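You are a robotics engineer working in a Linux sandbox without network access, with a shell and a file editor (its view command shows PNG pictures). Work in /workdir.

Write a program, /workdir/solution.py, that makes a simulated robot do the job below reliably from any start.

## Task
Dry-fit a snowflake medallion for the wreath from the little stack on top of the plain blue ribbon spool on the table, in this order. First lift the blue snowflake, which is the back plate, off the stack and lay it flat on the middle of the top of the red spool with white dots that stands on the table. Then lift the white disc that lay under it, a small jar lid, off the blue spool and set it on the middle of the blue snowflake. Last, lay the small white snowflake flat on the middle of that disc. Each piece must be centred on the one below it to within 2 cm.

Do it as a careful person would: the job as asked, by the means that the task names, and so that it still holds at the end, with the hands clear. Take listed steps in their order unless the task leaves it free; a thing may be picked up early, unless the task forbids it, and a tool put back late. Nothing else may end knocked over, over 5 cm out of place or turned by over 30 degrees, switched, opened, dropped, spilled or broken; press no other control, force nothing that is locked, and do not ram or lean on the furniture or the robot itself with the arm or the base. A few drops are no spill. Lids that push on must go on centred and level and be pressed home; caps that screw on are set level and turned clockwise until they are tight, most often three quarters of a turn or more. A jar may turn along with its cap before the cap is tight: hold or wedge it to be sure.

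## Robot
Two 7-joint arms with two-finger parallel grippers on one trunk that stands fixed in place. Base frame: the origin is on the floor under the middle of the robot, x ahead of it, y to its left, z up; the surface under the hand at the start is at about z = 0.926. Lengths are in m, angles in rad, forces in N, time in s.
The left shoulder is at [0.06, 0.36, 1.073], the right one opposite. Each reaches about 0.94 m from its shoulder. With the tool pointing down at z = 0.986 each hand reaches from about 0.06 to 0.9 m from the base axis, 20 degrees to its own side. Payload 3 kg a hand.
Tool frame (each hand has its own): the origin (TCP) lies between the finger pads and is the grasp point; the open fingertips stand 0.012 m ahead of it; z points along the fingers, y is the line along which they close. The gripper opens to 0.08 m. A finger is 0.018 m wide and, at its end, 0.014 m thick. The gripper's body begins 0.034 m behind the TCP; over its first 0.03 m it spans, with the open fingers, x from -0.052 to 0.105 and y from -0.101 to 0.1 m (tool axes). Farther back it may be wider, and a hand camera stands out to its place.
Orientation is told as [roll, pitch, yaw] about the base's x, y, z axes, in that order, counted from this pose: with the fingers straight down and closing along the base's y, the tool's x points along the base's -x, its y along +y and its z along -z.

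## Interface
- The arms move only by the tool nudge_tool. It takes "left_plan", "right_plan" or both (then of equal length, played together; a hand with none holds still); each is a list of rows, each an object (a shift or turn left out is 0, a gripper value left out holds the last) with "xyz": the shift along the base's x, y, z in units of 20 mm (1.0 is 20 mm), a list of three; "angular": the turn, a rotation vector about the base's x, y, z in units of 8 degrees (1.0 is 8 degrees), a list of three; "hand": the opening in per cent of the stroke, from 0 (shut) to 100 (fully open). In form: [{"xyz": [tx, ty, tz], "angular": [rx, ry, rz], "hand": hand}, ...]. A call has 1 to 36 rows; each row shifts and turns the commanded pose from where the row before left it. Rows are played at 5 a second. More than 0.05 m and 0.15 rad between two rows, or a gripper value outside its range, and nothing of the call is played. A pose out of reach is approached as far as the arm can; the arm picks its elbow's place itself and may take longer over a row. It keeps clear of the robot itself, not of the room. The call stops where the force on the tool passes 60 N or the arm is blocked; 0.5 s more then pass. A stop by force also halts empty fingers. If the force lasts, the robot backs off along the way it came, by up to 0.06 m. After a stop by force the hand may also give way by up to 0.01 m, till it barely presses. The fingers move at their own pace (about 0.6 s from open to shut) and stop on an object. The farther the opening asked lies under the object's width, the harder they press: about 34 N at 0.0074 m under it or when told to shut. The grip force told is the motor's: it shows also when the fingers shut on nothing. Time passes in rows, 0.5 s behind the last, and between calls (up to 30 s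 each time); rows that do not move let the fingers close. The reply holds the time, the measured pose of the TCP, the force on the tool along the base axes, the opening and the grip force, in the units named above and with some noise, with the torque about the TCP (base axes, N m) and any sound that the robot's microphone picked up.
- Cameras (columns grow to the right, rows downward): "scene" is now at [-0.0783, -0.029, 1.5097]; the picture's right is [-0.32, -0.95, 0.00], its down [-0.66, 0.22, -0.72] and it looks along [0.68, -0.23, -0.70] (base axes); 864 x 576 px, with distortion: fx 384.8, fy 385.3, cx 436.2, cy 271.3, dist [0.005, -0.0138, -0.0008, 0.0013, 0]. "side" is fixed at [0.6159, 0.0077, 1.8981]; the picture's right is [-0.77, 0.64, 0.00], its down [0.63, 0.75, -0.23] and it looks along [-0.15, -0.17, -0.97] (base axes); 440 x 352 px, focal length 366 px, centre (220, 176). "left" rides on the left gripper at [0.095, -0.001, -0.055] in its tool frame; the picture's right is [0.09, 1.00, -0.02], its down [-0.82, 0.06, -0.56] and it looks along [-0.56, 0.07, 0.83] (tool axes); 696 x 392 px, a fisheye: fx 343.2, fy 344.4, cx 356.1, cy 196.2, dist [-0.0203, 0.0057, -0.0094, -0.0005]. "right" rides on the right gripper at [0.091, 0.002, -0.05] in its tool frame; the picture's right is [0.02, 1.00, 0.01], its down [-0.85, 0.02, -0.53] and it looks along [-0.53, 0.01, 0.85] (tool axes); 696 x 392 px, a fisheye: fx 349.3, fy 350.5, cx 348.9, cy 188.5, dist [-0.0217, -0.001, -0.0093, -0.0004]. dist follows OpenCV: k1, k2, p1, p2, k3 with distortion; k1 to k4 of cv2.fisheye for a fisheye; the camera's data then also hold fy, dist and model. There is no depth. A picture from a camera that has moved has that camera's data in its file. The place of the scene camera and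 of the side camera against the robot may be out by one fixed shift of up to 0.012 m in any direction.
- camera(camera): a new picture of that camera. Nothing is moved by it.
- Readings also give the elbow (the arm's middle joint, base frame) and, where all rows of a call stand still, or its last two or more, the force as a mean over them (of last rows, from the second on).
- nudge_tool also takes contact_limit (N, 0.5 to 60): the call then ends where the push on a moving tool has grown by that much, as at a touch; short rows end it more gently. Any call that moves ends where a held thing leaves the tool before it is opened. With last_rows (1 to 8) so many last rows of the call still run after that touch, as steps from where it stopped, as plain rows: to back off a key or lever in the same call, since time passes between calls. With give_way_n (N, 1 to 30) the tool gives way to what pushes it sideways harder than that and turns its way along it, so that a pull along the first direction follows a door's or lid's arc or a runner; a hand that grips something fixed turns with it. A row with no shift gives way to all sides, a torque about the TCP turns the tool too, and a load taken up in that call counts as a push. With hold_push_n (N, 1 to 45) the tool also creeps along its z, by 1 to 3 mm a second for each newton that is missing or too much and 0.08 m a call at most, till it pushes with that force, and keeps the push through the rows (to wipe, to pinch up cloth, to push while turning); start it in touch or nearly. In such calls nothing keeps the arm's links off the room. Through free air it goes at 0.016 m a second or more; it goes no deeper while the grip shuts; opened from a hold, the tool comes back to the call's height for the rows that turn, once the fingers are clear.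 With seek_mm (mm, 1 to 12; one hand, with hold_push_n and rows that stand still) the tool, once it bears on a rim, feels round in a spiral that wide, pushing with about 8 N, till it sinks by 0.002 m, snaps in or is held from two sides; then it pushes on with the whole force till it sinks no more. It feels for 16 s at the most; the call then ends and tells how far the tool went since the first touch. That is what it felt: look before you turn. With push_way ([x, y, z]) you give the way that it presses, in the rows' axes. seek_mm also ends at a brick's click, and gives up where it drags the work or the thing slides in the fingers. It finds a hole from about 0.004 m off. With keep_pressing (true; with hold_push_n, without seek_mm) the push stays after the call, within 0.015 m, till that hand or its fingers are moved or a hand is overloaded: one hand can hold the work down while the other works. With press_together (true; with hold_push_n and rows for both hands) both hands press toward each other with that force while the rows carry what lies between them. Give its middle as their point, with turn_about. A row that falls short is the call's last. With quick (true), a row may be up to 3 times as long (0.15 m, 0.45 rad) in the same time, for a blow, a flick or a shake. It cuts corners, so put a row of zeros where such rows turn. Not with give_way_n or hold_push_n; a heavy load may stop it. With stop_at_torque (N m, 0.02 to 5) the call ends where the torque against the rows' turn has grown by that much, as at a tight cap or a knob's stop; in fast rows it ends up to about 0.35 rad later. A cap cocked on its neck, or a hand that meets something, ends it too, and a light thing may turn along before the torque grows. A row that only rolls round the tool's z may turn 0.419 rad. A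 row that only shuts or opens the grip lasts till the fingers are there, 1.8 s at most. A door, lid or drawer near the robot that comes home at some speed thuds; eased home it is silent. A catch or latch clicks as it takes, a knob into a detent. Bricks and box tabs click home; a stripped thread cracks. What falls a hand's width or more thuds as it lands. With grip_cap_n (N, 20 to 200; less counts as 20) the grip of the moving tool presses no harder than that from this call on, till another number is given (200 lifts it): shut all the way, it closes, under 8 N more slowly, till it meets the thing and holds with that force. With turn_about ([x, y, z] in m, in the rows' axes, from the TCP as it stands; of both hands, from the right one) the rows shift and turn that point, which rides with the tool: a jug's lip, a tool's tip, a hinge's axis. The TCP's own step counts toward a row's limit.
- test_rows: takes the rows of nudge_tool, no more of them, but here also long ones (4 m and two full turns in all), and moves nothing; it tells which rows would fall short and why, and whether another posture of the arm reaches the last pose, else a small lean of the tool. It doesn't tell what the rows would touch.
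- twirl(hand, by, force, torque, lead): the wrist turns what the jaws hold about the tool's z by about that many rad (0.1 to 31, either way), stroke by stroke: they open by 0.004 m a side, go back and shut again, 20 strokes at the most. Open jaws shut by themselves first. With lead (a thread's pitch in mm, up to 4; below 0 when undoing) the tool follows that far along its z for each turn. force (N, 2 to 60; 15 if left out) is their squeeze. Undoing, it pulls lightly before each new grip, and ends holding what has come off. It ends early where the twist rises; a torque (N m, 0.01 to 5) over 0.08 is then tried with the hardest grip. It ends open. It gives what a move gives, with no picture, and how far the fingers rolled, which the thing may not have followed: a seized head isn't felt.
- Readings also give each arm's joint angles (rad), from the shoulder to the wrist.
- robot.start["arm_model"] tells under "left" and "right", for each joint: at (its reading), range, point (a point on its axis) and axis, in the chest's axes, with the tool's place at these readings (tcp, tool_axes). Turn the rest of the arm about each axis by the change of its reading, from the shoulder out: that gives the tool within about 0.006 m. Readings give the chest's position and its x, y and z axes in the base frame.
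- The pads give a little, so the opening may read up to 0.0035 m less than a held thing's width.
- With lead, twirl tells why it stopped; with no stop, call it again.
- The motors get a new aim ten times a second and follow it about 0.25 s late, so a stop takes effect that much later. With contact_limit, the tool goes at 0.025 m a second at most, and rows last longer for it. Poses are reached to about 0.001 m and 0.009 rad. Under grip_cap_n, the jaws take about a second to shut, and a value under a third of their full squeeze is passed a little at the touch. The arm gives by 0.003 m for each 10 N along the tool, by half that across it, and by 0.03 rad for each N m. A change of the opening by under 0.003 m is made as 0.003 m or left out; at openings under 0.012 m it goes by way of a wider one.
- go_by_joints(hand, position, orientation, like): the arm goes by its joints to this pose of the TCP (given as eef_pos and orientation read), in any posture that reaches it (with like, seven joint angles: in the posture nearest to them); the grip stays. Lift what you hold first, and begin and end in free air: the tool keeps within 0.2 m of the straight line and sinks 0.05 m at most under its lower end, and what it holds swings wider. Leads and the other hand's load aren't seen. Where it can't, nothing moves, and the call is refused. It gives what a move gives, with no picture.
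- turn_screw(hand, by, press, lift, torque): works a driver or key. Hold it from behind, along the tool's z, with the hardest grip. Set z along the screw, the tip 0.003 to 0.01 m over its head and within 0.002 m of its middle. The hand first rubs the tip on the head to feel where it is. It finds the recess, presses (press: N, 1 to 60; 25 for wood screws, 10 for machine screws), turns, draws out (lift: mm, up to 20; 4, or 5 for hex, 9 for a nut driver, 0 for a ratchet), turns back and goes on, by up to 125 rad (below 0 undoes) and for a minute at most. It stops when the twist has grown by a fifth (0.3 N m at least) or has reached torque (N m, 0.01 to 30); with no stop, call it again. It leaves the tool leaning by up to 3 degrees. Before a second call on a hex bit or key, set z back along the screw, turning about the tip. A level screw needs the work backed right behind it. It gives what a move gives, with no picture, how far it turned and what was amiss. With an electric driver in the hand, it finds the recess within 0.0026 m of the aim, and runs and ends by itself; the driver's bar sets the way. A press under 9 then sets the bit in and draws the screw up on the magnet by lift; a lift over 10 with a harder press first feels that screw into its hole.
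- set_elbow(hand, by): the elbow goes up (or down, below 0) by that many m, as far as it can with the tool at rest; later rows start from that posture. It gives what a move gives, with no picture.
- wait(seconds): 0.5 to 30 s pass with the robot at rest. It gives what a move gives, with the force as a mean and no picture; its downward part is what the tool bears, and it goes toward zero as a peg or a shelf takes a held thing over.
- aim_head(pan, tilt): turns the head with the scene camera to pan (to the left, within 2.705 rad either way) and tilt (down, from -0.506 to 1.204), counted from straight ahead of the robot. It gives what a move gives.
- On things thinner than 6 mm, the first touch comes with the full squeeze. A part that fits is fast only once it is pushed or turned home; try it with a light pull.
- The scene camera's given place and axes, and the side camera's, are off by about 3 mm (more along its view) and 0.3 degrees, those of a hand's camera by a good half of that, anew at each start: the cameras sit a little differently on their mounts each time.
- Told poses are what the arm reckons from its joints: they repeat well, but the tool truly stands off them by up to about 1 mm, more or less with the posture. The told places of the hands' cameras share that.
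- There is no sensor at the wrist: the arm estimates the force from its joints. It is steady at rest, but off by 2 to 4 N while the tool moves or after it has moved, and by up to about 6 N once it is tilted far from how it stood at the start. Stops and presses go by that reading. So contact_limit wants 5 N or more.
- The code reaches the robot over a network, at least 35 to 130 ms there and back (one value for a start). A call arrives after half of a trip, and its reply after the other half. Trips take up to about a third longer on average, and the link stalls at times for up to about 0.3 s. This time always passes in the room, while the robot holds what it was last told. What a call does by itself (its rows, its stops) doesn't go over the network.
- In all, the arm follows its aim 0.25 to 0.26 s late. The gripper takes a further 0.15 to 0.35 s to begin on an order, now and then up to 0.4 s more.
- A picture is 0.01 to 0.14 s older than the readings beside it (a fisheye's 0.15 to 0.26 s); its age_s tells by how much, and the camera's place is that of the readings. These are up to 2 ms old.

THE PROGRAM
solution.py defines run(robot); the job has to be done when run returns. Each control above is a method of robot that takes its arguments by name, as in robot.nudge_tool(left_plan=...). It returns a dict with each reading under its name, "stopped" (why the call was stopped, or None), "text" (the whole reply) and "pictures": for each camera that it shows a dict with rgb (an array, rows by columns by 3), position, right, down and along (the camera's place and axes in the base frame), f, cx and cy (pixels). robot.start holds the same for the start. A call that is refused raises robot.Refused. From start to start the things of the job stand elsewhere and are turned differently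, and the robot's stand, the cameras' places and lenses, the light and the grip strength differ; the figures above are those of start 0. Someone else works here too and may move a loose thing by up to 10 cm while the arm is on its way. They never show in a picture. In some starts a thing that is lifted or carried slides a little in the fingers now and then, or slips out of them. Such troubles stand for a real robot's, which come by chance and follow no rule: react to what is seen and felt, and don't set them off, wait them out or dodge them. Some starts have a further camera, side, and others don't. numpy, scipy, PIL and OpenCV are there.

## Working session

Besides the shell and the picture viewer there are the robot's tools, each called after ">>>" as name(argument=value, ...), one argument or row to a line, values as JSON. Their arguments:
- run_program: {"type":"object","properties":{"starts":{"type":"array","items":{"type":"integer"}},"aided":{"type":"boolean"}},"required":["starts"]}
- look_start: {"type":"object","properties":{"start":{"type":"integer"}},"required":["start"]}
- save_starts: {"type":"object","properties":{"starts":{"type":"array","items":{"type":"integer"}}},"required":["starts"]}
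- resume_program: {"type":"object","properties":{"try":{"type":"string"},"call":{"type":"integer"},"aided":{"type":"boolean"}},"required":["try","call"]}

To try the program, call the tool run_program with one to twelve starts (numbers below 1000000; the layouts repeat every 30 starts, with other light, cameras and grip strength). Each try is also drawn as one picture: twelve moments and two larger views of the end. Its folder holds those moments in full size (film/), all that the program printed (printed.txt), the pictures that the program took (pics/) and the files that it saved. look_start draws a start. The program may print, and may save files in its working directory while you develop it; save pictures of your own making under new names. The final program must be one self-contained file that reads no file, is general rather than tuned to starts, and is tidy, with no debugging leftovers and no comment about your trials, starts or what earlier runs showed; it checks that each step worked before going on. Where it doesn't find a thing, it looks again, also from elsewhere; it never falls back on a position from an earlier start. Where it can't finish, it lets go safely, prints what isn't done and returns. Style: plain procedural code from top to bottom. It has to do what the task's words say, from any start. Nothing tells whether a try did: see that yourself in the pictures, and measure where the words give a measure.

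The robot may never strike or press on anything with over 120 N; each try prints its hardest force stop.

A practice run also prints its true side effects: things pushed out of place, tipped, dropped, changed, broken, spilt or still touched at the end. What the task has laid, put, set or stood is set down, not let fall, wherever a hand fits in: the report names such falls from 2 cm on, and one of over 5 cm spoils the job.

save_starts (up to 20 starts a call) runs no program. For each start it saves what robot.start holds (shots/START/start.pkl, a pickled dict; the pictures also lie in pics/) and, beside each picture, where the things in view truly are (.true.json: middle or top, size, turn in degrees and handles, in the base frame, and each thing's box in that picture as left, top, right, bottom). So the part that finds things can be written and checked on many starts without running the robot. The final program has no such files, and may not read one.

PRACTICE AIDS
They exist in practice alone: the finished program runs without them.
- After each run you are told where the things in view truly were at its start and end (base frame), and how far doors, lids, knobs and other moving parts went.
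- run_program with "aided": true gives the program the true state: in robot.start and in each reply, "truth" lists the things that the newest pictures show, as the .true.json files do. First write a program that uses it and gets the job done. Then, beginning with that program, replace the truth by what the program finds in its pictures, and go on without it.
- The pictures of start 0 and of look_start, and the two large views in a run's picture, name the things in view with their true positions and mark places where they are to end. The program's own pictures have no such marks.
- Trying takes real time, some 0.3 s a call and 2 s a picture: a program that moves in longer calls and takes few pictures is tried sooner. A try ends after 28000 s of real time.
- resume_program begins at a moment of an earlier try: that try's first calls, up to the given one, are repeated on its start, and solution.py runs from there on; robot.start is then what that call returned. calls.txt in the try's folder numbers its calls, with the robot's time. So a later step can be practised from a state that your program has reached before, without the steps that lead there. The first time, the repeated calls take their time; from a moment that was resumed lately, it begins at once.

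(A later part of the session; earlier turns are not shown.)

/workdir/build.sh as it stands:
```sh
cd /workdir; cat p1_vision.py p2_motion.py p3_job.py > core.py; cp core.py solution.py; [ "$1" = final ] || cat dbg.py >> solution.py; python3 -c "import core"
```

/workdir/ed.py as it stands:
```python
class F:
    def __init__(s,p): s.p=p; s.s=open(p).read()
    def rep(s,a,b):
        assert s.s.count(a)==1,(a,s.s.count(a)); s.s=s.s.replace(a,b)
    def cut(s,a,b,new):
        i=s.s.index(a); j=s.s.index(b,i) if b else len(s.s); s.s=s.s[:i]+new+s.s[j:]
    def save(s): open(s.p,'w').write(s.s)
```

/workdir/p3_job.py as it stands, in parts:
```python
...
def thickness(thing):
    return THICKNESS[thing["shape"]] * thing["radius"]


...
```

```bash
cd /workdir && cat p3_job.py
```

```text
# ---------------------------------------------------------------- looking

def picture(job, hand):
    view = dict(job["robot"].camera(camera=hand)["pictures"][hand])
    pose = pose_of(job, hand)
    view["position"] = view["position"] + job["mount error"][hand] @ tool_axes(pose)
    view["free"] = free_pixels(view, pose[:3], tool_axes(pose), job["now"][hand + "_opening"])
    view["white"], view["hand"] = job["white"].get(hand), hand
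    return view


def without_load(job, hand, view):
    """The picture with the piece in the fingers masked out."""
    if not job["held"]:
        return view
    pose = pose_of(job, hand)
    ring = 0.04 * outline("lid")[0][::15]
    ring = np.vstack([np.c_[ring.real, ring.imag, np.full(len(ring), z)] for z in (0.0, 0.016)])
    corners = project(view, pose[:3] + ring @ tool_axes(pose)).astype(np.int32)
    return view | {"free": cv2.fillConvexPoly(view["free"].copy(), cv2.convexHull(corners), 0)}


def survey(job):
    """Sweep both cameras over the table; find its level, the spools and what stands in the way."""
    if "room" in job:
        park(job)
    views = {hand: [] for hand in SIDE}
    for stop in range(-1, 9):
        starts = {hand: pose_of(job, hand) for hand in SIDE}
        if stop < 0:
            goals = {hand: np.array([min(p[0], 0.55), p[1], job["high"], p[3], p[4]]) for hand, p in starts.items()}
        else:
            goals = {hand: np.array([0.5, side * 0.29 + 0.06 * (stop - 4), job["high"], side * 1.3, 0.45])
                     for hand, side in SIDE.items()}
        count = max(steps(starts[hand], goals[hand], 0.03) for hand in SIDE)
        if not follow(job, {hand: np.linspace(starts[hand], goals[hand], count + 1)[1:] for hand in SIDE}):
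            raise Stuck("the hands were stopped over the table: %s" % job["now"]["stopped"])
        for hand in SIDE if stop >= 0 else ():
            views[hand].append(picture(job, hand))
    job["hand"] = "right"
    for hand in SIDE:
        pixels = np.vstack([view["rgb"][view["free"] > 0][::20] for view in views[hand]]) + 4.0
        darkest = pixels.min(1)
        job["white"][hand] = np.median(pixels[darkest >= np.percentile(darkest, 85)], 0)
        job["glare"][hand] = min(3.0, 25 * np.mean(darkest > 250))
        for view in views[hand]:
            view["white"] = job["white"][hand]
    clouds = [stereo_points(a, b) for hand in SIDE for a, b in zip(views[hand], views[hand][1:])]
    job["table"], job["sweep"], job["views"] = table_level(clouds), views, []
    job["floor"] = job["table"]
    everything = views["left"] + views["right"]
    rims = search(everything, "spool", (0.3, -0.5), (0.92, 0.45), job["table"] + np.arange(0.052, 0.09, 0.006),
                  np.arange(*RADII["spool"], 0.002), 0.0025, count=4)
    for name in SPOOLS:
        for rim in rims:
            if rim["score"] > 0.4 and looks_like(everything, rim, name, ()):
                if apart(job["things"].setdefault(name, rim)["at"], rim["at"]) > 0.008:
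                    job["things"][name] = rim
                break
    heights = height_map(clouds, job["table"], spools_of(job))
    solid = (heights[..., None] > (np.arange(70) + 0.5) * CELL) & (heights[..., None] > 0.03)
    solid[-1, 0, 0] = True
    job["room"] = (ndimage.distance_transform_edt(~solid) - 0.5) * CELL


def viewpoints(job, hand, aim, distance):
    """Poses whose camera has the aim in view, the camera's places, and what the poses cost."""
    place, axes = job["mount"][hand]
    ways = np.vstack([[0, 0], grid((0.22, 0.44, 0.66), np.arange(12) * np.pi / 6)])
    yaws = bearing(job, hand, aim) + SIDE[hand] * np.arange(-3.4, 1.9, 0.4)
    index, distances, yaw, lean = grid(range(len(ways)), (distance, 1.25 * distance), yaws,
                                       (-0.2, 0, 0.2, 0.4, 0.6)).T
    slant, turn = ways[index.astype(int)].T
    ways = np.stack([np.sin(slant) * np.cos(turn), np.sin(slant) * np.sin(turn), np.cos(slant)], -1)
    eyes = aim + ways * distances[:, None]
    poses = np.c_[eyes, yaw, lean]
    poses[:, :3] -= place @ tool_axes(poses)
    right, down, _ = np.einsum("nij,nj->in", axes @ tool_axes(poses), -ways)
    framed = (np.abs(right) < 0.4) & (down > -0.24) & (down < 0.06)
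    cost = (1.5 * slant ** 2 + right ** 2 + 2 * (distances / distance - 1))[framed]
    poses, eyes = poses[framed], eyes[framed]
    gap, work, strain = clearance(job, hand, poses)
    cost += discomfort(gap - 0.01, strain) + np.where(work < 0.015, np.inf, 0)
    ring = aim + 0.03 * np.array([(np.cos(a), np.sin(a), 0) for a in np.arange(8) * np.pi / 4])
    cost += 4 * behind_spools(eyes[:, None], ring[None], spools_of(job)).mean(1)
    sight = aim + (eyes - aim)[:, None] * np.linspace(0.3, 1, 8)[:, None]
    cost += 3 * (room(job, sight).min(1) < 0.025)
    return poses, eyes, cost


def calibrate(job, hand):
    """Find how a camera truly sits on its bracket: turned about itself, it must see a spool at the same spot."""
    options = []
    for spool in spools_of(job):
        poses, eyes, cost = viewpoints(job, hand, spool["at"], NEAR)
        first, second = np.nonzero((eyes[:, None] == eyes).all(-1))
        turn = np.abs(poses[first, 3] - poses[second, 3])
        total = (cost[first] + cost[second] + np.where(np.abs(turn - 2.4) < 1.3, 0.5 * (turn - 2.4) ** 2, np.inf)
                 + 0.1 * np.abs(poses[first, 3] - pose_of(job, hand)[3]))
        best = np.argmin(total)
        options.append((total[best], spool, poses[[first[best], second[best]]]))
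    for cost, spool, poses in sorted(options, key=lambda option: option[0]):
        rims = []
        for pose in poses if np.isfinite(cost) else ():
            travel(job, hand, pose)
            views = [picture(job, hand)]
            rim = search(views, "spool", spool["at"] - 0.015, spool["at"] + 0.015, [spool["at"][2]],
                         spool["radius"] + np.arange(-0.003, 0.004, 0.001), 0.001)[0]
            rims.append(refine(views, rim, (), "xyr"))
        if rims and min(rim["score"] for rim in rims) > FAINT_FIT and apart(rims[0]["at"], rims[1]["at"]) < 0.015:
            before, after = tool_axes(poses)[..., :2]
            job["mount error"][hand] = np.linalg.pinv((after - before).T) @ (rims[0]["at"] - rims[1]["at"])[:2]
            return


def view_pair(job, hand, aim, distance, shunned):
    """Two poses whose cameras see the aim from different directions, and what they cost."""
    poses, eyes, cost = viewpoints(job, hand, aim, distance)
    cost += job["glare"][hand] / 2
    for view in shunned:
        cost += 0.6 * (np.linalg.norm(eyes - view["position"], axis=1) < 0.05) + 0.12 * (view["hand"] == hand)
    first = np.argmin(cost + 0.1 * np.abs(poses[:, 3] - pose_of(job, hand)[3]))
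    alike = unit(eyes - aim) @ unit(eyes[first] - aim) > np.cos(0.4)
    further = cost + 0.3 * np.abs(poses[:, 3] - poses[first, 3]) + np.where(alike, np.inf, 0)
    second = np.argmin(further)
    return cost[first] + further[second], hand, poses[[first, second]]


def look(job, aim, distance, shunned=()):
    """Take two pictures of a place, and note it if they show a spool somewhere new."""
    hands = [job["hand"]] if job["held"] else SIDE
    for shorter in (1, 0.75):
        cost, hand, poses = min((view_pair(job, hand, aim, shorter * distance, shunned) for hand in hands),
                                key=lambda option: option[0] + 0.8 * (option[1] != job["hand"]))
        if np.isfinite(cost):
            break
    else:
        return []
    views = []
    for pose in poses:
        travel(job, hand, pose)
        views.append(without_load(job, hand, picture(job, hand)))
    for name in SPOOLS:
        if name in job["things"]:
            spool = job["things"][name]
            rim = search(views, "spool", spool["at"] - 0.13, spool["at"] + 0.13, [spool["at"][2]],
                         [spool["radius"]], 0.002)[0]
            if rim["score"] > 0.5 and apart(rim["at"], spool["at"]) > 0.008 and looks_like(views, rim, name, ()):
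                spool["at"] = rim["at"]
    job["views"], job["aim"] = (views if distance == NEAR else []), aim
    return views


def radii_of(job, name):
    if name in job["radius"]:
        return [job["radius"][name]]
    low, high = RADII[SHAPE[name]]
    return np.linspace(low, high, 7)


def levels_of(job, name):
    """The heights at which a thing's top may lie."""
    if name in SPOOLS:
        return job["table"] + np.arange(0.05, 0.092, 0.005)
    return np.arange(job["table"] - 0.005, job["things"]["red spool"]["at"][2] + STACK_HEIGHT + 0.003, 0.005)


def detect(job, views, name, aim, reach):
    """The named thing as two pictures show it within reach of the aim, or None."""
    if not views:
        return None
    shape, spools = SHAPE[name], spools_of(job)
    known = job["things"].get(name)

    def convincing(thing, share):
        # Straight from above, a spool shows no colour and only a faint rim.
        if shape == "spool" and known and np.linalg.norm(thing["at"] - known["at"]) < 0.015:
            return thing["score"] > share * FAINT_FIT
        return thing["score"] > share * GOOD_FIT[shape] and looks_like(views, thing, name, spools)

    found = search(views, shape, aim - reach, aim + reach, levels_of(job, name), radii_of(job, name),
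                   0.002 if shape == "spool" else 0.0012, spools, count=2)
    found = [thing for thing in found if convincing(thing, 0.5)]
    fits = []
    for thing in found[:3]:
        thing = refine(views, thing, spools, "xyzrw")
        tilted = refine(views, thing, spools, "xyzrwab") if shape != "spool" else thing
        if np.linalg.norm(tilted["slope"]) > 0.12 and tilted["score"] > thing["score"] + 0.03:
            thing = tilted
        radii = radii_of(job, name)
        if 0.93 * min(radii) < thing["radius"] < 1.07 * max(radii) and convincing(thing, 1):
            fits.append(thing)
    return max(fits, key=lambda thing: thing["score"] + 0.2 * thing["shown_by"], default=None)


def sweep_hints(job, name):
    """Places at which the pictures of the last sweep may show the thing, the likeliest first."""
    if name in SPOOLS:
        return [job["things"][name]["at"]] if name in job["things"] else []
    spools, shape = spools_of(job), SHAPE[name]
    top = THICKNESS[shape] * np.mean(RADII[shape])
    radii = radii_of(job, name)[::2]
    found = []
    for views in job["sweep"].values():
        middle = np.mean([view["position"][1] for view in views])
        places = search(views, shape, (0.25, max(-0.5, middle - 0.4)), (0.88, min(0.45, middle + 0.4)),
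                        job["table"] + top + np.array([-0.003, 0.006]), radii, 0.0018, spools, count=6)
        for spool in spools:
            places += search(views, shape, spool["at"] - 0.04, spool["at"] + 0.04,
                             spool["at"][2] + top + np.array([0, 0.012]), radii, 0.0018, spools)
        for thing in places:
            nearest = sorted(views, key=lambda view: apart(view["position"], thing["at"]))[:3]
            if looks_like(nearest, thing, name, spools):
                found.append(thing)
    hints = []
    for thing in sorted(found, key=lambda thing: -thing["score"]):
        if all(apart(thing["at"], hint) > 0.05 for hint in hints):
            hints.append(thing["at"])
    return hints[:3]


def places_to_look(job, name):
    """Where to look for a thing and from how far: where it was, around there, and all over the table."""
    if name in job["things"]:
        last = job["things"][name]["at"]
        yield from [(last, NEAR), (last, FAR)]
    else:
        last = np.array([0.6, 0.0, job["table"]])
        if name == "blue snowflake" and "blue spool" in job["things"]:
            last = job["things"]["blue spool"]["at"]
            yield last, NEAR
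        yield from ((hint, NEAR) for hint in sweep_hints(job, name))
    yield last, NEAR
    for shift in ((0, -0.11), (0, 0.11), (-0.11, 0), (0.11, 0)):
        yield np.array([*(last[:2] + shift), job["table"]]), FAR
    if not job["held"]:
        survey(job)
        yield from ((hint, NEAR) for hint in sweep_hints(job, name))


def locate(job, name):
    """Find a thing and measure it from close by."""
    shunned = []
    for aim, distance in places_to_look(job, name):
        for _ in range(3):
            fresh = job["views"] and not shunned and np.linalg.norm(job["aim"] - aim) < 0.03
            views = job["views"] if fresh else look(job, aim, distance, shunned)
            shunned += views
            thing = detect(job, views, name, aim, 0.6 * distance)
            if thing is None:
                break
            if distance == NEAR and thing["shown_by"] == 2 and apart(thing["at"], aim) < 0.035:
                job["things"][name] = thing
                job["radius"].setdefault(name, thing["radius"])
                return thing
            aim, distance = thing["at"], NEAR
    raise Stuck("the %s is nowhere to be seen" % name)


def shift_seen(job, view, thing, reach):
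    """How far one picture shows a thing off its place: None if the place is hidden, inf if it's not there."""
    spools = spools_of(job)
    here = refine([view], thing, spools, "xyw")
    if not here["shown_by"]:
        return None
    nearby = search([view], thing["shape"], thing["at"] - reach, thing["at"] + reach, [thing["at"][2]],
                    [thing["radius"]], 0.001, spools)[0]
    nearby = refine([view], thing | {"at": nearby["at"], "yaw": nearby["yaw"]}, spools, "xyw")
    best = nearby if nearby["score"] > here["score"] + 0.12 else here
    return best["at"] - thing["at"] if best["score"] > 0.6 * GOOD_FIT[thing["shape"]] else np.full(3, np.inf)


# ---------------------------------------------------------------- picking and placing

def thickness(thing):
    return THICKNESS[thing["shape"]] * thing["radius"]


def seat(job, name):
    """The middle of the face on which a piece is to lie."""
    below = [job["things"][other] for other in PIECES[:PIECES.index(name)]]
    spool = job["things"]["red spool"]
    off_centre = below[-1]["off centre"] if below else np.zeros(2)
    return spool["at"] + [*off_centre, sum(map(thickness, below))]


def hovering(job, poses):
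    """The poses raised until the fingers, and what they hold, are clear of the stacks."""
    z = poses[..., 2] + 0.035
    for spool in spools_of(job):
        over = spool["at"][2] + STACK_HEIGHT + 0.034
        z = np.where(apart(poses, spool["at"]) < spool["radius"] + 0.13, np.maximum(z, over), z)
    return at_height(poses, z)


def column_cost(job, hand, poses):
    """The discomfort of coming straight down to each pose."""
    low, high = clearance(job, hand, poses), clearance(job, hand, hovering(job, poses))
    return discomfort(np.minimum(low[0], high[0]), np.maximum(low[2], high[2]))


def grasp_options(job, hand, piece):
    """Poses in which the hand can grip the piece by its edge, and their costs."""
    flake = piece["shape"] == "flake"
    ahead = bearing(job, hand, piece["at"])
    yaws = ahead + wrap(piece["yaw"] - ahead, np.pi / 3) + SIDE[hand] * np.radians(np.arange(-240, 150, 5))
    by_the_tips = [-piece["radius"] / 2, piece["radius"] / 2] if flake else []
    yaw, lean, aside = grid(yaws, LEANS, [-0.005, -0.0025, 0, 0.0025, 0.005] + by_the_tips).T
    poses = np.c_[np.zeros((len(yaw), 3)), yaw, lean]
    axes = tool_axes(poses)
    level_x = -np.stack([np.cos(yaw), np.sin(yaw), 0 * yaw], -1)
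    corner = 0.008 * np.abs(np.sin(lean - level_x[:, :2] @ piece["slope"]))
    depth = thickness(piece) + (0.003 + corner if flake else -0.003 - corner)
    along = TIP - (depth - thickness(piece) / 2) / np.cos(lean)
    poses[:, :3] = piece["at"] - UP * thickness(piece) / 2 + level_x * aside[:, None] - axes[:, 2] * along[:, None]
    cost = column_cost(job, hand, poses) + 2.5 * lean ** 2 + 0.03 * np.abs(yaw - ahead)
    cost += np.where(np.abs(aside) > 0.01, 7, 60 * np.abs(aside))
    cost += 20 * (axes[:, 1, :2] @ piece["slope"]) ** 2 + 0.3 * (lean < -0.15)
    if flake:
        cost += 12 * wrap(yaw - piece["yaw"], np.pi / 3) ** 2
    for margin, weight in ((-0.001, 700), (0.002, 120), (0.006, 40)):
        bite = depth - np.maximum(lowest(job, hand, poses, margin) + 0.0007 - poses[:, 2], 0) - corner * flake
        cost += weight * np.clip((0.005 if flake else 0.007) - bite, 0, 0.008) * (1 if flake else 0.5)
        if margin < 0:
            cost += 10 * (bite < 0.001)
    for failed in job["failed grasps"]:
        cost += 0.7 * ((apart(poses, failed) < 0.01) & (np.abs(poses[:, 3:] - failed[3:]).max(1) < 0.3))
    return poses, cost


def release_option(job, hand, name, grasp, piece):
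    """The best pose for setting a piece, gripped in that way, level on its seat, and its cost."""
    in_hand = tool_axes(grasp) @ (piece["at"] - grasp[:3]) * [1, 0, 1]
    level_lean = grasp[4] + piece["slope"] @ [np.cos(grasp[3]), np.sin(grasp[3])]
    top = seat(job, name) + UP * thickness(piece)
    turn, tilt = grid(np.radians(np.arange(-330, 331, 10)), (-0.3, -0.2, -0.1, 0, 0.1, 0.2, 0.3)).T
    poses = np.c_[np.zeros((len(turn), 3)), grasp[3] + turn, level_lean + tilt]
    poses[:, :3] = top - in_hand @ tool_axes(poses)
    drop = np.maximum(lowest(job, hand, poses, 0.004) - poses[:, 2], 0)
    cost = column_cost(job, hand, poses) + 0.08 * np.abs(turn) + 12 * np.abs(tilt) + 40 * drop + 5 * (drop > 0.012)
    return poses[np.argmin(cost)], cost.min()


def plan_grasp(job, name):
    """The hand and the grasp that serve best both for lifting the piece and for setting it down."""
    piece, plans = job["things"][name], []
    underside = piece["at"][2] - thickness(piece)
    job["floor"] = underside if underside < job["table"] + 0.004 else job["table"]
    for hand in SIDE:
        poses, cost = grasp_options(job, hand, piece)
        for lean in LEANS:
            best = np.argmin(np.where(poses[:, 4] == lean, cost, np.inf))
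            total = cost[best] + release_option(job, hand, name, poses[best], piece)[1]
            plans.append((total + 0.2 * (hand != job["hand"]) + 0.1 * job["glare"][hand], hand, poses[best]))
    total, hand, grasp = min(plans, key=lambda plan: plan[0])
    if not np.isfinite(total):
        raise Stuck("no hand can take the %s to the red spool" % name)
    return hand, grasp


def pick(job, name):
    """Grip a piece and lift it clear. Returns the hand and the pose in which it gripped."""
    piece = job["things"][name]
    hand, grasp = plan_grasp(job, name)
    hover = hovering(job, grasp)
    travel(job, hand, hover)
    job["views"] = []
    moved = shift_seen(job, picture(job, hand), piece, 0.02)
    if moved is not None and np.linalg.norm(moved) > 0.007 and apart(piece["at"], job["doubted"]) > 0.004:
        job["doubted"] = piece["at"]
        raise Stuck("the %s is no longer where it was measured" % name)

    flake = piece["shape"] == "flake"
    ground = lowest(job, hand, grasp[None], -0.001)[0]
    to_touch = ground > grasp[2] - 0.003 * flake
    goal = at_height(grasp, ground - (0.012 if flake else 0.005)) if to_touch else grasp
    early = max(ground, grasp[2]) + 0.005
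    if lower(job, hand, goal, early) and flake and pose_of(job, hand)[2] < early:
        # Nearer to the snowflake the fingers may get further down, as beside the edge of a mat.
        set_opening(job, hand, 1.8 * piece["radius"])
        lower(job, hand, goal, early)
    gripped = pose_of(job, hand)
    least = (1.4 if flake else 1.7) * piece["radius"]
    closed = gripped[2] < early + 0.002 and set_opening(job, hand, least, then=0)
    width = job["now"][hand + "_opening"]
    if not (closed and least < width < 2 * piece["radius"] + 0.005):
        job["failed grasps"].append(grasp)
        raise Stuck("the fingers didn't close on the %s" % name)
    job["held"], job["width"] = name, width
    slide(job, hand, hover)
    check_load(job, hand)
    return hand, gripped


def place(job, name, hand, gripped):
    """Bring the piece down to its seat, see that the spool is still there, and let go.

    The piece isn't pressed on the stack: it could spring out of the grip and kick the spool away.
    """
    piece = job["things"][name]
    measured = False
    for _ in range(5):
        release, cost = release_option(job, hand, name, gripped, piece)
        if not np.isfinite(cost):
            raise Stuck("the red spool is out of the %s hand's reach" % hand)
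        travel(job, hand, hovering(job, release))
        if abs(job["now"][hand + "_opening"] - job["width"]) > 0.012:
            raise Stuck("the %s has turned in the fingers" % name)
        rest = max(release[2] + RELEASE_GAP, lowest(job, hand, release[None], 0.0)[0] + 0.001)
        if lower(job, hand, at_height(release, rest), rest + 0.004):
            slide(job, hand, at_height(release, pose_of(job, hand)[2] + 0.0012))
        spool = dict(job["things"]["red spool"])
        moved = shift_seen(job, without_load(job, hand, picture(job, hand)), spool, 0.02)
        if measured or (moved is not None and np.linalg.norm(moved) < 0.007):
            let_go(job, hand)
            piece["at"] = seat(job, name) + UP * thickness(piece)
            return
        slide(job, hand, hovering(job, release))
        job["views"] = []
        measured = apart(locate(job, "red spool")["at"], spool["at"]) < 0.004
    raise Stuck("the red spool doesn't stay in one place")


def stays_behind(job, hand):
    """Lift the open fingers a little, and tell whether the piece between them keeps to the ground or the hand."""
    pose = pose_of(job, hand)
    before = picture(job, hand)
    slide(job, hand, at_height(pose, pose[2] + 0.012))
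    after = picture(job, hand)

    def likeness(depth, rise):
        plane = level_grid(pose - 0.028, pose + 0.028, pose[2] - depth, 0.0005)
        (first, seen_first), (second, seen_second) = edge_field(before, plane, ()), edge_field(after, plane + rise, ())
        first, second = first * seen_second, second * seen_first
        return np.vdot(first, second).real / (np.linalg.norm(first) * np.linalg.norm(second) + 1e-9)

    stayed = max(likeness(depth, 0) for depth in np.arange(0.002, 0.015, 0.002))
    came_along = likeness(0.008, after["position"] - before["position"])
    job["dbg"] = (stayed, came_along, before, after, pose)
    return stayed > came_along + 0.1


def rub_off(job, hand, pose, rock):
    """Press a piece that hangs on an open finger against its seat, and rock the hand."""
    lower(job, hand, at_height(pose, pose[2] - 0.01), pose[2] + 0.002)
    poses = pose_of(job, hand) + np.outer([0, rock], [0, 0, 0, 0, 1])
    ground = lowest(job, hand, poses, 0.004)
    poses[:, 2] += 0.001 + ground - ground[0]
    gap, _, strain = clearance(job, hand, poses)
    if np.isfinite(discomfort(gap, strain)[1]):
        follow(job, {hand: between(poses[[0, 1, 1, 1, 0]], 0.005)}, contact_limit=12)


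def let_go(job, hand):
    """Open the fingers, see that no piece hangs on them, and lift them clear."""
    was_held, job["held"], job["views"] = job["held"], None, []
    pose = pose_of(job, hand)
    set_opening(job, hand, max(job["now"][hand + "_opening"] + 0.009, 0.05))
    for rock in (0.4, -0.4, 0.5, -0.5, 0.6) if was_held else ():
        if stays_behind(job, hand):
            break
        rub_off(job, hand, pose, rock)
    if clearance(job, hand, pose[None])[1][0] < 0.008:
        slide(job, hand, hovering(job, pose))
    set_opening(job, hand, STROKE)


def put_aside(job):
    """Set the held piece down on a free part of the table."""
    hand, name = job["hand"], job["held"]
    now = pose_of(job, hand)
    slide(job, hand, hovering(job, at_height(now, now[2] - 0.03)))
    x, y, turn = grid(np.arange(0.42, 0.7, 0.02), np.arange(-0.2, 0.21, 0.02), (-1, -0.5, 0, 0.5, 1)).T
    poses = np.c_[x, y, np.full(len(x), job["table"] + TIP), now[3] + turn, np.full(len(x), now[4])]
    cost = column_cost(job, hand, poses) + apart(poses, now) + 2 * np.abs(y) + 0.1 * np.abs(turn)
    for other, thing in job["things"].items():
        cost += 5 * (other != name) * (apart(poses, thing["at"]) < thing["radius"] + 0.12)
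    spot = poses[np.argmin(cost)]
    travel(job, hand, hovering(job, spot))
    lower(job, hand, at_height(spot, spot[2] - 0.012), spot[2] + 0.012)
    job["things"][name]["at"] = np.array([*spot[:2], job["table"]])
    let_go(job, hand)


def recover(job):
    """After a failed step: leave the hand open, empty and in free air."""
    try:
        if job["held"]:
            put_aside(job)
    except Stuck as trouble:
        print("While setting it aside:", trouble)
        if job["held"]:
            pose = pose_of(job, job["hand"])
            follow(job, {job["hand"]: between([pose, at_height(pose, job["table"])], 0.004)}, contact_limit=8)
            job["things"][job["held"]]["at"] = pose_of(job, job["hand"])[:3]
    if job["hand"]:
        let_go(job, job["hand"])


# ---------------------------------------------------------------- the job

def lies_on_seat(job, name, tolerance):
    """Measure a piece and tell whether it lies level on the middle of its seat."""
    piece = locate(job, name)
    if apart(piece["at"], job["things"]["red spool"]["at"]) > 0.06:
        return False
    spool = locate(job, "red spool")
    piece["off centre"] = (piece["at"] - spool["at"])[:2]
    miss = piece["at"] - UP * thickness(piece) - seat(job, name)
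    return np.linalg.norm(miss[:2]) < tolerance and abs(miss[2]) < 0.007 and np.linalg.norm(piece["slope"]) < 0.2


def stack(job):
    """Bring the pieces to their seats in their order, each again until it is seen to lie there."""
    placings = dict.fromkeys(PIECES, 0)
    setbacks = 0
    while job["done"] < len(PIECES) and setbacks < 14 and max(placings.values()) < 8:
        name = PIECES[job["done"]]
        try:
            if lies_on_seat(job, name, CENTRED if placings[name] < 3 else BARELY_CENTRED):
                job["done"] += 1
                continue
            job["things"].setdefault("lid", dict(job["things"]["blue snowflake"]))  # it lies under that
            hand, gripped = pick(job, name)
            below = PIECES[job["done"] - 1]
            if job["done"] and placings[name] and not lies_on_seat(job, below, BARELY_CENTRED):
                job["done"] -= 1
                raise Stuck("the %s has left its seat" % below)
            place(job, name, hand, gripped)
            placings[name] += 1
        except Stuck as trouble:
            print("Trying again:", trouble)
            setbacks += 1
            recover(job)


def begin(robot):
    """What the program knows at the start."""
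    now = robot.start
    job = {"robot": robot, "now": now, "hand": None, "held": None, "things": {}, "radius": {},
           "white": {}, "glare": {},
           "shoulder": {}, "twist range": {}, "mount": {}, "failed grasps": [], "doubted": np.zeros(3),
           "mount error": {hand: np.zeros(3) for hand in SIDE}, "done": 0,
           "high": min(1.38, np.mean([now[hand + "_eef_pos"][2] for hand in SIDE]) + 0.16)}
    for hand in SIDE:
        arm, camera = now["arm_model"][hand], now["pictures"][hand]
        job["shoulder"][hand] = np.add(now["chest position"], arm["point"][1])
        job["twist range"][hand] = arm["range"][6]
        axes = Rotation.from_euler("xyz", now[hand + "_orientation"]).as_matrix() * [-1, 1, -1]
        job["mount"][hand] = ((camera["position"] - np.array(now[hand + "_eef_pos"])) @ axes,
                              np.array([camera["right"], camera["down"], camera["along"]]) @ axes)
    return job


def run(robot):
    job = begin(robot)
    try:
        survey(job)
        for hand in ("right", "left"):
            calibrate(job, hand)
        for name in SPOOLS:
            locate(job, name)
        stack(job)
        park(job)
    except Stuck as trouble:
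        print("Stopped:", trouble)
        recover(job)
    waiting = PIECES[job["done"]:]
    print("Not done: " + ", ".join(waiting) + " not in place." if waiting else "The medallion is stacked.")
```

```bash
cd /workdir && cat dbg.py && cat summ.py && cat show.py
```

```text
# ---- debug wrappers (not part of the final program)
import pickle as _pk, time as _tm
_N={"red spool":"spare dotted ribbon spool","blue spool":"spare plain ribbon spool","blue snowflake":"blue snowflake ornament","lid":"white jar lid","white snowflake":"white snowflake ornament"}
_T={}; _LOG=[]; _F=open('log.txt','w')
def _p(*a): print(*a,file=_F,flush=True)
def _r(x,n=3): return np.round(np.asarray(x,float),n).tolist()
def _wrap(name,after):
    f=globals()[name]
    def g(*a,**k):
        try: r=f(*a,**k)
        except Stuck as e:
            _p('  !!',name,e); raise
        after(r,*a,**k); return r
    globals()[name]=g
class _Spy:
    def __init__(s,r): s._r=r; s.start=r.start; s.Refused=r.Refused; s.note(r.start)
    def note(s,x):
        for t in x.get('truth') or []: _T[t['name']]=t
        return x
    def __getattr__(s,n):
        def f(**k):
            x=s.note(getattr(s._r,n)(**k))
            for l in x['text'].split('\n'):
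                if 'sound' in l or 'heard' in l or 'thud' in l: _p('  SOUND',x.get('time_s'),l)
            if x.get('stopped') and 'as much as was asked' not in x['stopped']: _p('  STOP',x.get('time_s'),x['stopped'])
            return x
        return f
def _err(name,t):
    T=_T.get(_N[name])
    if not T or t is None: return ''
    return 'ERR',_r((t['at']-[*T['centre'][:2],T['centre'][2]+T['size'][2]/2])*1000,1),_r(t['radius']*1000-T['size'][0]*500,1),'tilt',T['tilt']
def _det(r,job,views,name,aim,reach):
    _LOG.append(('detect',name,views,aim,reach,_pk.loads(_pk.dumps({k:job[k] for k in('things','radius','table')})),dict(_T)))
    _p(job['now']['time_s'],'detect#%d'%(len(_LOG)-1),name,job['hand'],'aim',_r(aim),None if r is None else (_r(r['at'],4),'r',_r(r['radius'],4),'sc',_r(r['score'],2),r['shown_by'],'slope',_r(r['slope'],2)),*_err(name,r))
_wrap('detect',_det)
def _sh(r,job,view,thing,reach):
    _LOG.append(('shift',dict(thing),view,reach,_pk.loads(_pk.dumps({k:job[k] for k in('things','radius','table')})),dict(_T)))
    _p('   shift#%d'%(len(_LOG)-1),thing['shape'],'held' if job['held'] else '',None if r is None else _r(r*1000,1))
_wrap('shift_seen',_sh)
def _sv(r,job):
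    _LOG.append(('survey',job['sweep'],job['table'],dict(_T)))
    _p(job['now']['time_s'],'survey table',_r(job['table'],4),[(n,_r(t['at']),_r(t['score'],2)) for n,t in job['things'].items()])
_wrap('survey',_sv)
_wrap('calibrate',lambda r,job,hand:_p(job['now']['time_s'],'CAL',hand,_r(job['mount error'][hand]*1000,1)))
_wrap('sweep_hints',lambda r,job,name:_p('   hints',name,_r(r)))
_wrap('plan_grasp',lambda r,job,name:_p(job['now']['time_s'],'PLAN',name,r[0],_r(r[1]),'gap/work/strain',_r(np.ravel(clearance(job,r[0],r[1][None])))))
_wrap('lower',lambda r,job,hand,goal,early:_p('   lower',r,'z',_r(pose_of(job,hand),4),'z-expected mm',_r((pose_of(job,hand)[2]-early+0.005)*1000,1),'F',job['now'][hand+'_ft_force'],'gap',_r(clearance(job,hand,goal[None])[0])))
_wrap('set_opening',lambda r,job,hand,w,then=None:_p('   grip',job['now'][hand+'_opening'],job['now'][hand+'_grip_force'],'z',_r(pose_of(job,hand)[2],4)) if then==0 else None)
def _tv(r,job,hand,goal):
    S=job['shoulder'][hand]; W=posture(job,hand,goal[None])[0][0]; d=np.linalg.norm(W-S); a=(W-S)/d; b=unit(UP-a*a[2])
    t=(d*d+UPPER_ARM**2-FOREARM**2)/(2*d); E=S+a*t+b*np.sqrt(max(0,UPPER_ARM**2-t*t)); e=np.linalg.norm(E-job['now'][hand+'_elbow'])
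    if e>0.08: _p('   elbow off',_r(e),_r(goal,2),_r(job['now'][hand+'_joint angles'],2))
_wrap('travel',_tv)
def _sb(r,job,hand):
    d=job.get('dbg')
    if d: _LOG.append(('stay',None,d[2:4],d[4]))
    _p('   stays#%d'%(len(_LOG)-1),r,_r(d[:2],2) if d else '')
_wrap('stays_behind',_sb)
for _n in('pick','place','locate','put_aside'): _wrap(_n,lambda *a,**k:None)
_run=run
def run(robot):
    t=_tm.time()
    try: _run(_Spy(robot))
    finally:
        _p('real',round(_tm.time()-t),'cpu',round(_tm.process_time()))
        _pk.dump(_LOG,open('log.pkl','wb'))
import glob,sys,re,numpy as np
for r in sorted(glob.glob('runs/%s_*'%sys.argv[1]),key=lambda r:int(r.split('start')[1])):
    t=open(r+'/log.txt').read()
    E=np.array([eval(m) for m in re.findall(r'ERR (\[[^\]]*\])',t)]) if 'ERR' in t else np.zeros((1,3))
    sc={}
    for n,s in re.findall(r"detect#\d+ (.*?) (?:left|right) aim.*'sc', ([\d.]+)",t): sc[n]=min(sc.get(n,1),float(s))
    gaps=[float(g) for g in re.findall(r'gap \[([-\d.]+)\]',t)]
    print(r[5:],'rms',np.round(np.sqrt((E**2).mean(0)),1),'max',np.abs(E).max(0),'CAL',re.findall(r'CAL \w+ (.*)',t),'plans',t.count('PLAN'),'None',len(re.findall(r'detect#.*None',t)),'minsc',list(sc.values()),'gap',min(gaps,default=None))
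    for l in t.split('\n'):
        if re.search('SOUND|STOP|!!',l): print('      ',l[:150])
import sys,pickle,numpy as np,cv2
import core
def load(run): return pickle.load(open('runs/%s/log.pkl'%run,'rb'))
def imgs(L,ids):
    out=[]
    for i in ids:
        e=L[i]
        vs=e[2] if e[0]=='detect' else [e[2]]
        for v in vs:
            im=v['rgb'].copy(); im[v['free']==0]=(im[v['free']==0]*0.7+np.array([0,40,0])).astype(np.uint8)
            cv2.putText(im,'#%d'%i,(5,20),0,0.7,(255,255,0),2); out.append(im)
    return out
def sheet(ims,cols,path):
    while len(ims)%cols: ims.append(ims[0]*0)
    cv2.imwrite(path,np.vstack([np.hstack(ims[i:i+cols]) for i in range(0,len(ims),cols)])[...,::-1])
if __name__=='__main__':
    ims=[]
    for a in sys.argv[1:]:
        run,ids=a.split(':'); ims+=imgs(load(run),[int(i) for i in ids.split(',')])
    sheet(ims,2,'/tmp/s.png')
```

```bash
cd /workdir && python3 - <<'E'
from ed import F
f=F('p3_job.py')
f.rep("    depth = thickness(piece) + (0.003 + corner if flake else -0.003 - corner)\n",
      "    depth = thickness(piece) + 0.003 + corner if flake else min(thickness(piece) - 0.003 - corner, 0.008)\n")
f.save()
E
bash build.sh && tail -3 solution.py
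```

```text
    finally:
        _p('real',round(_tm.time()-t),'cpu',round(_tm.process_time()))
        _pk.dump(_LOG,open('log.pkl','wb'))
```

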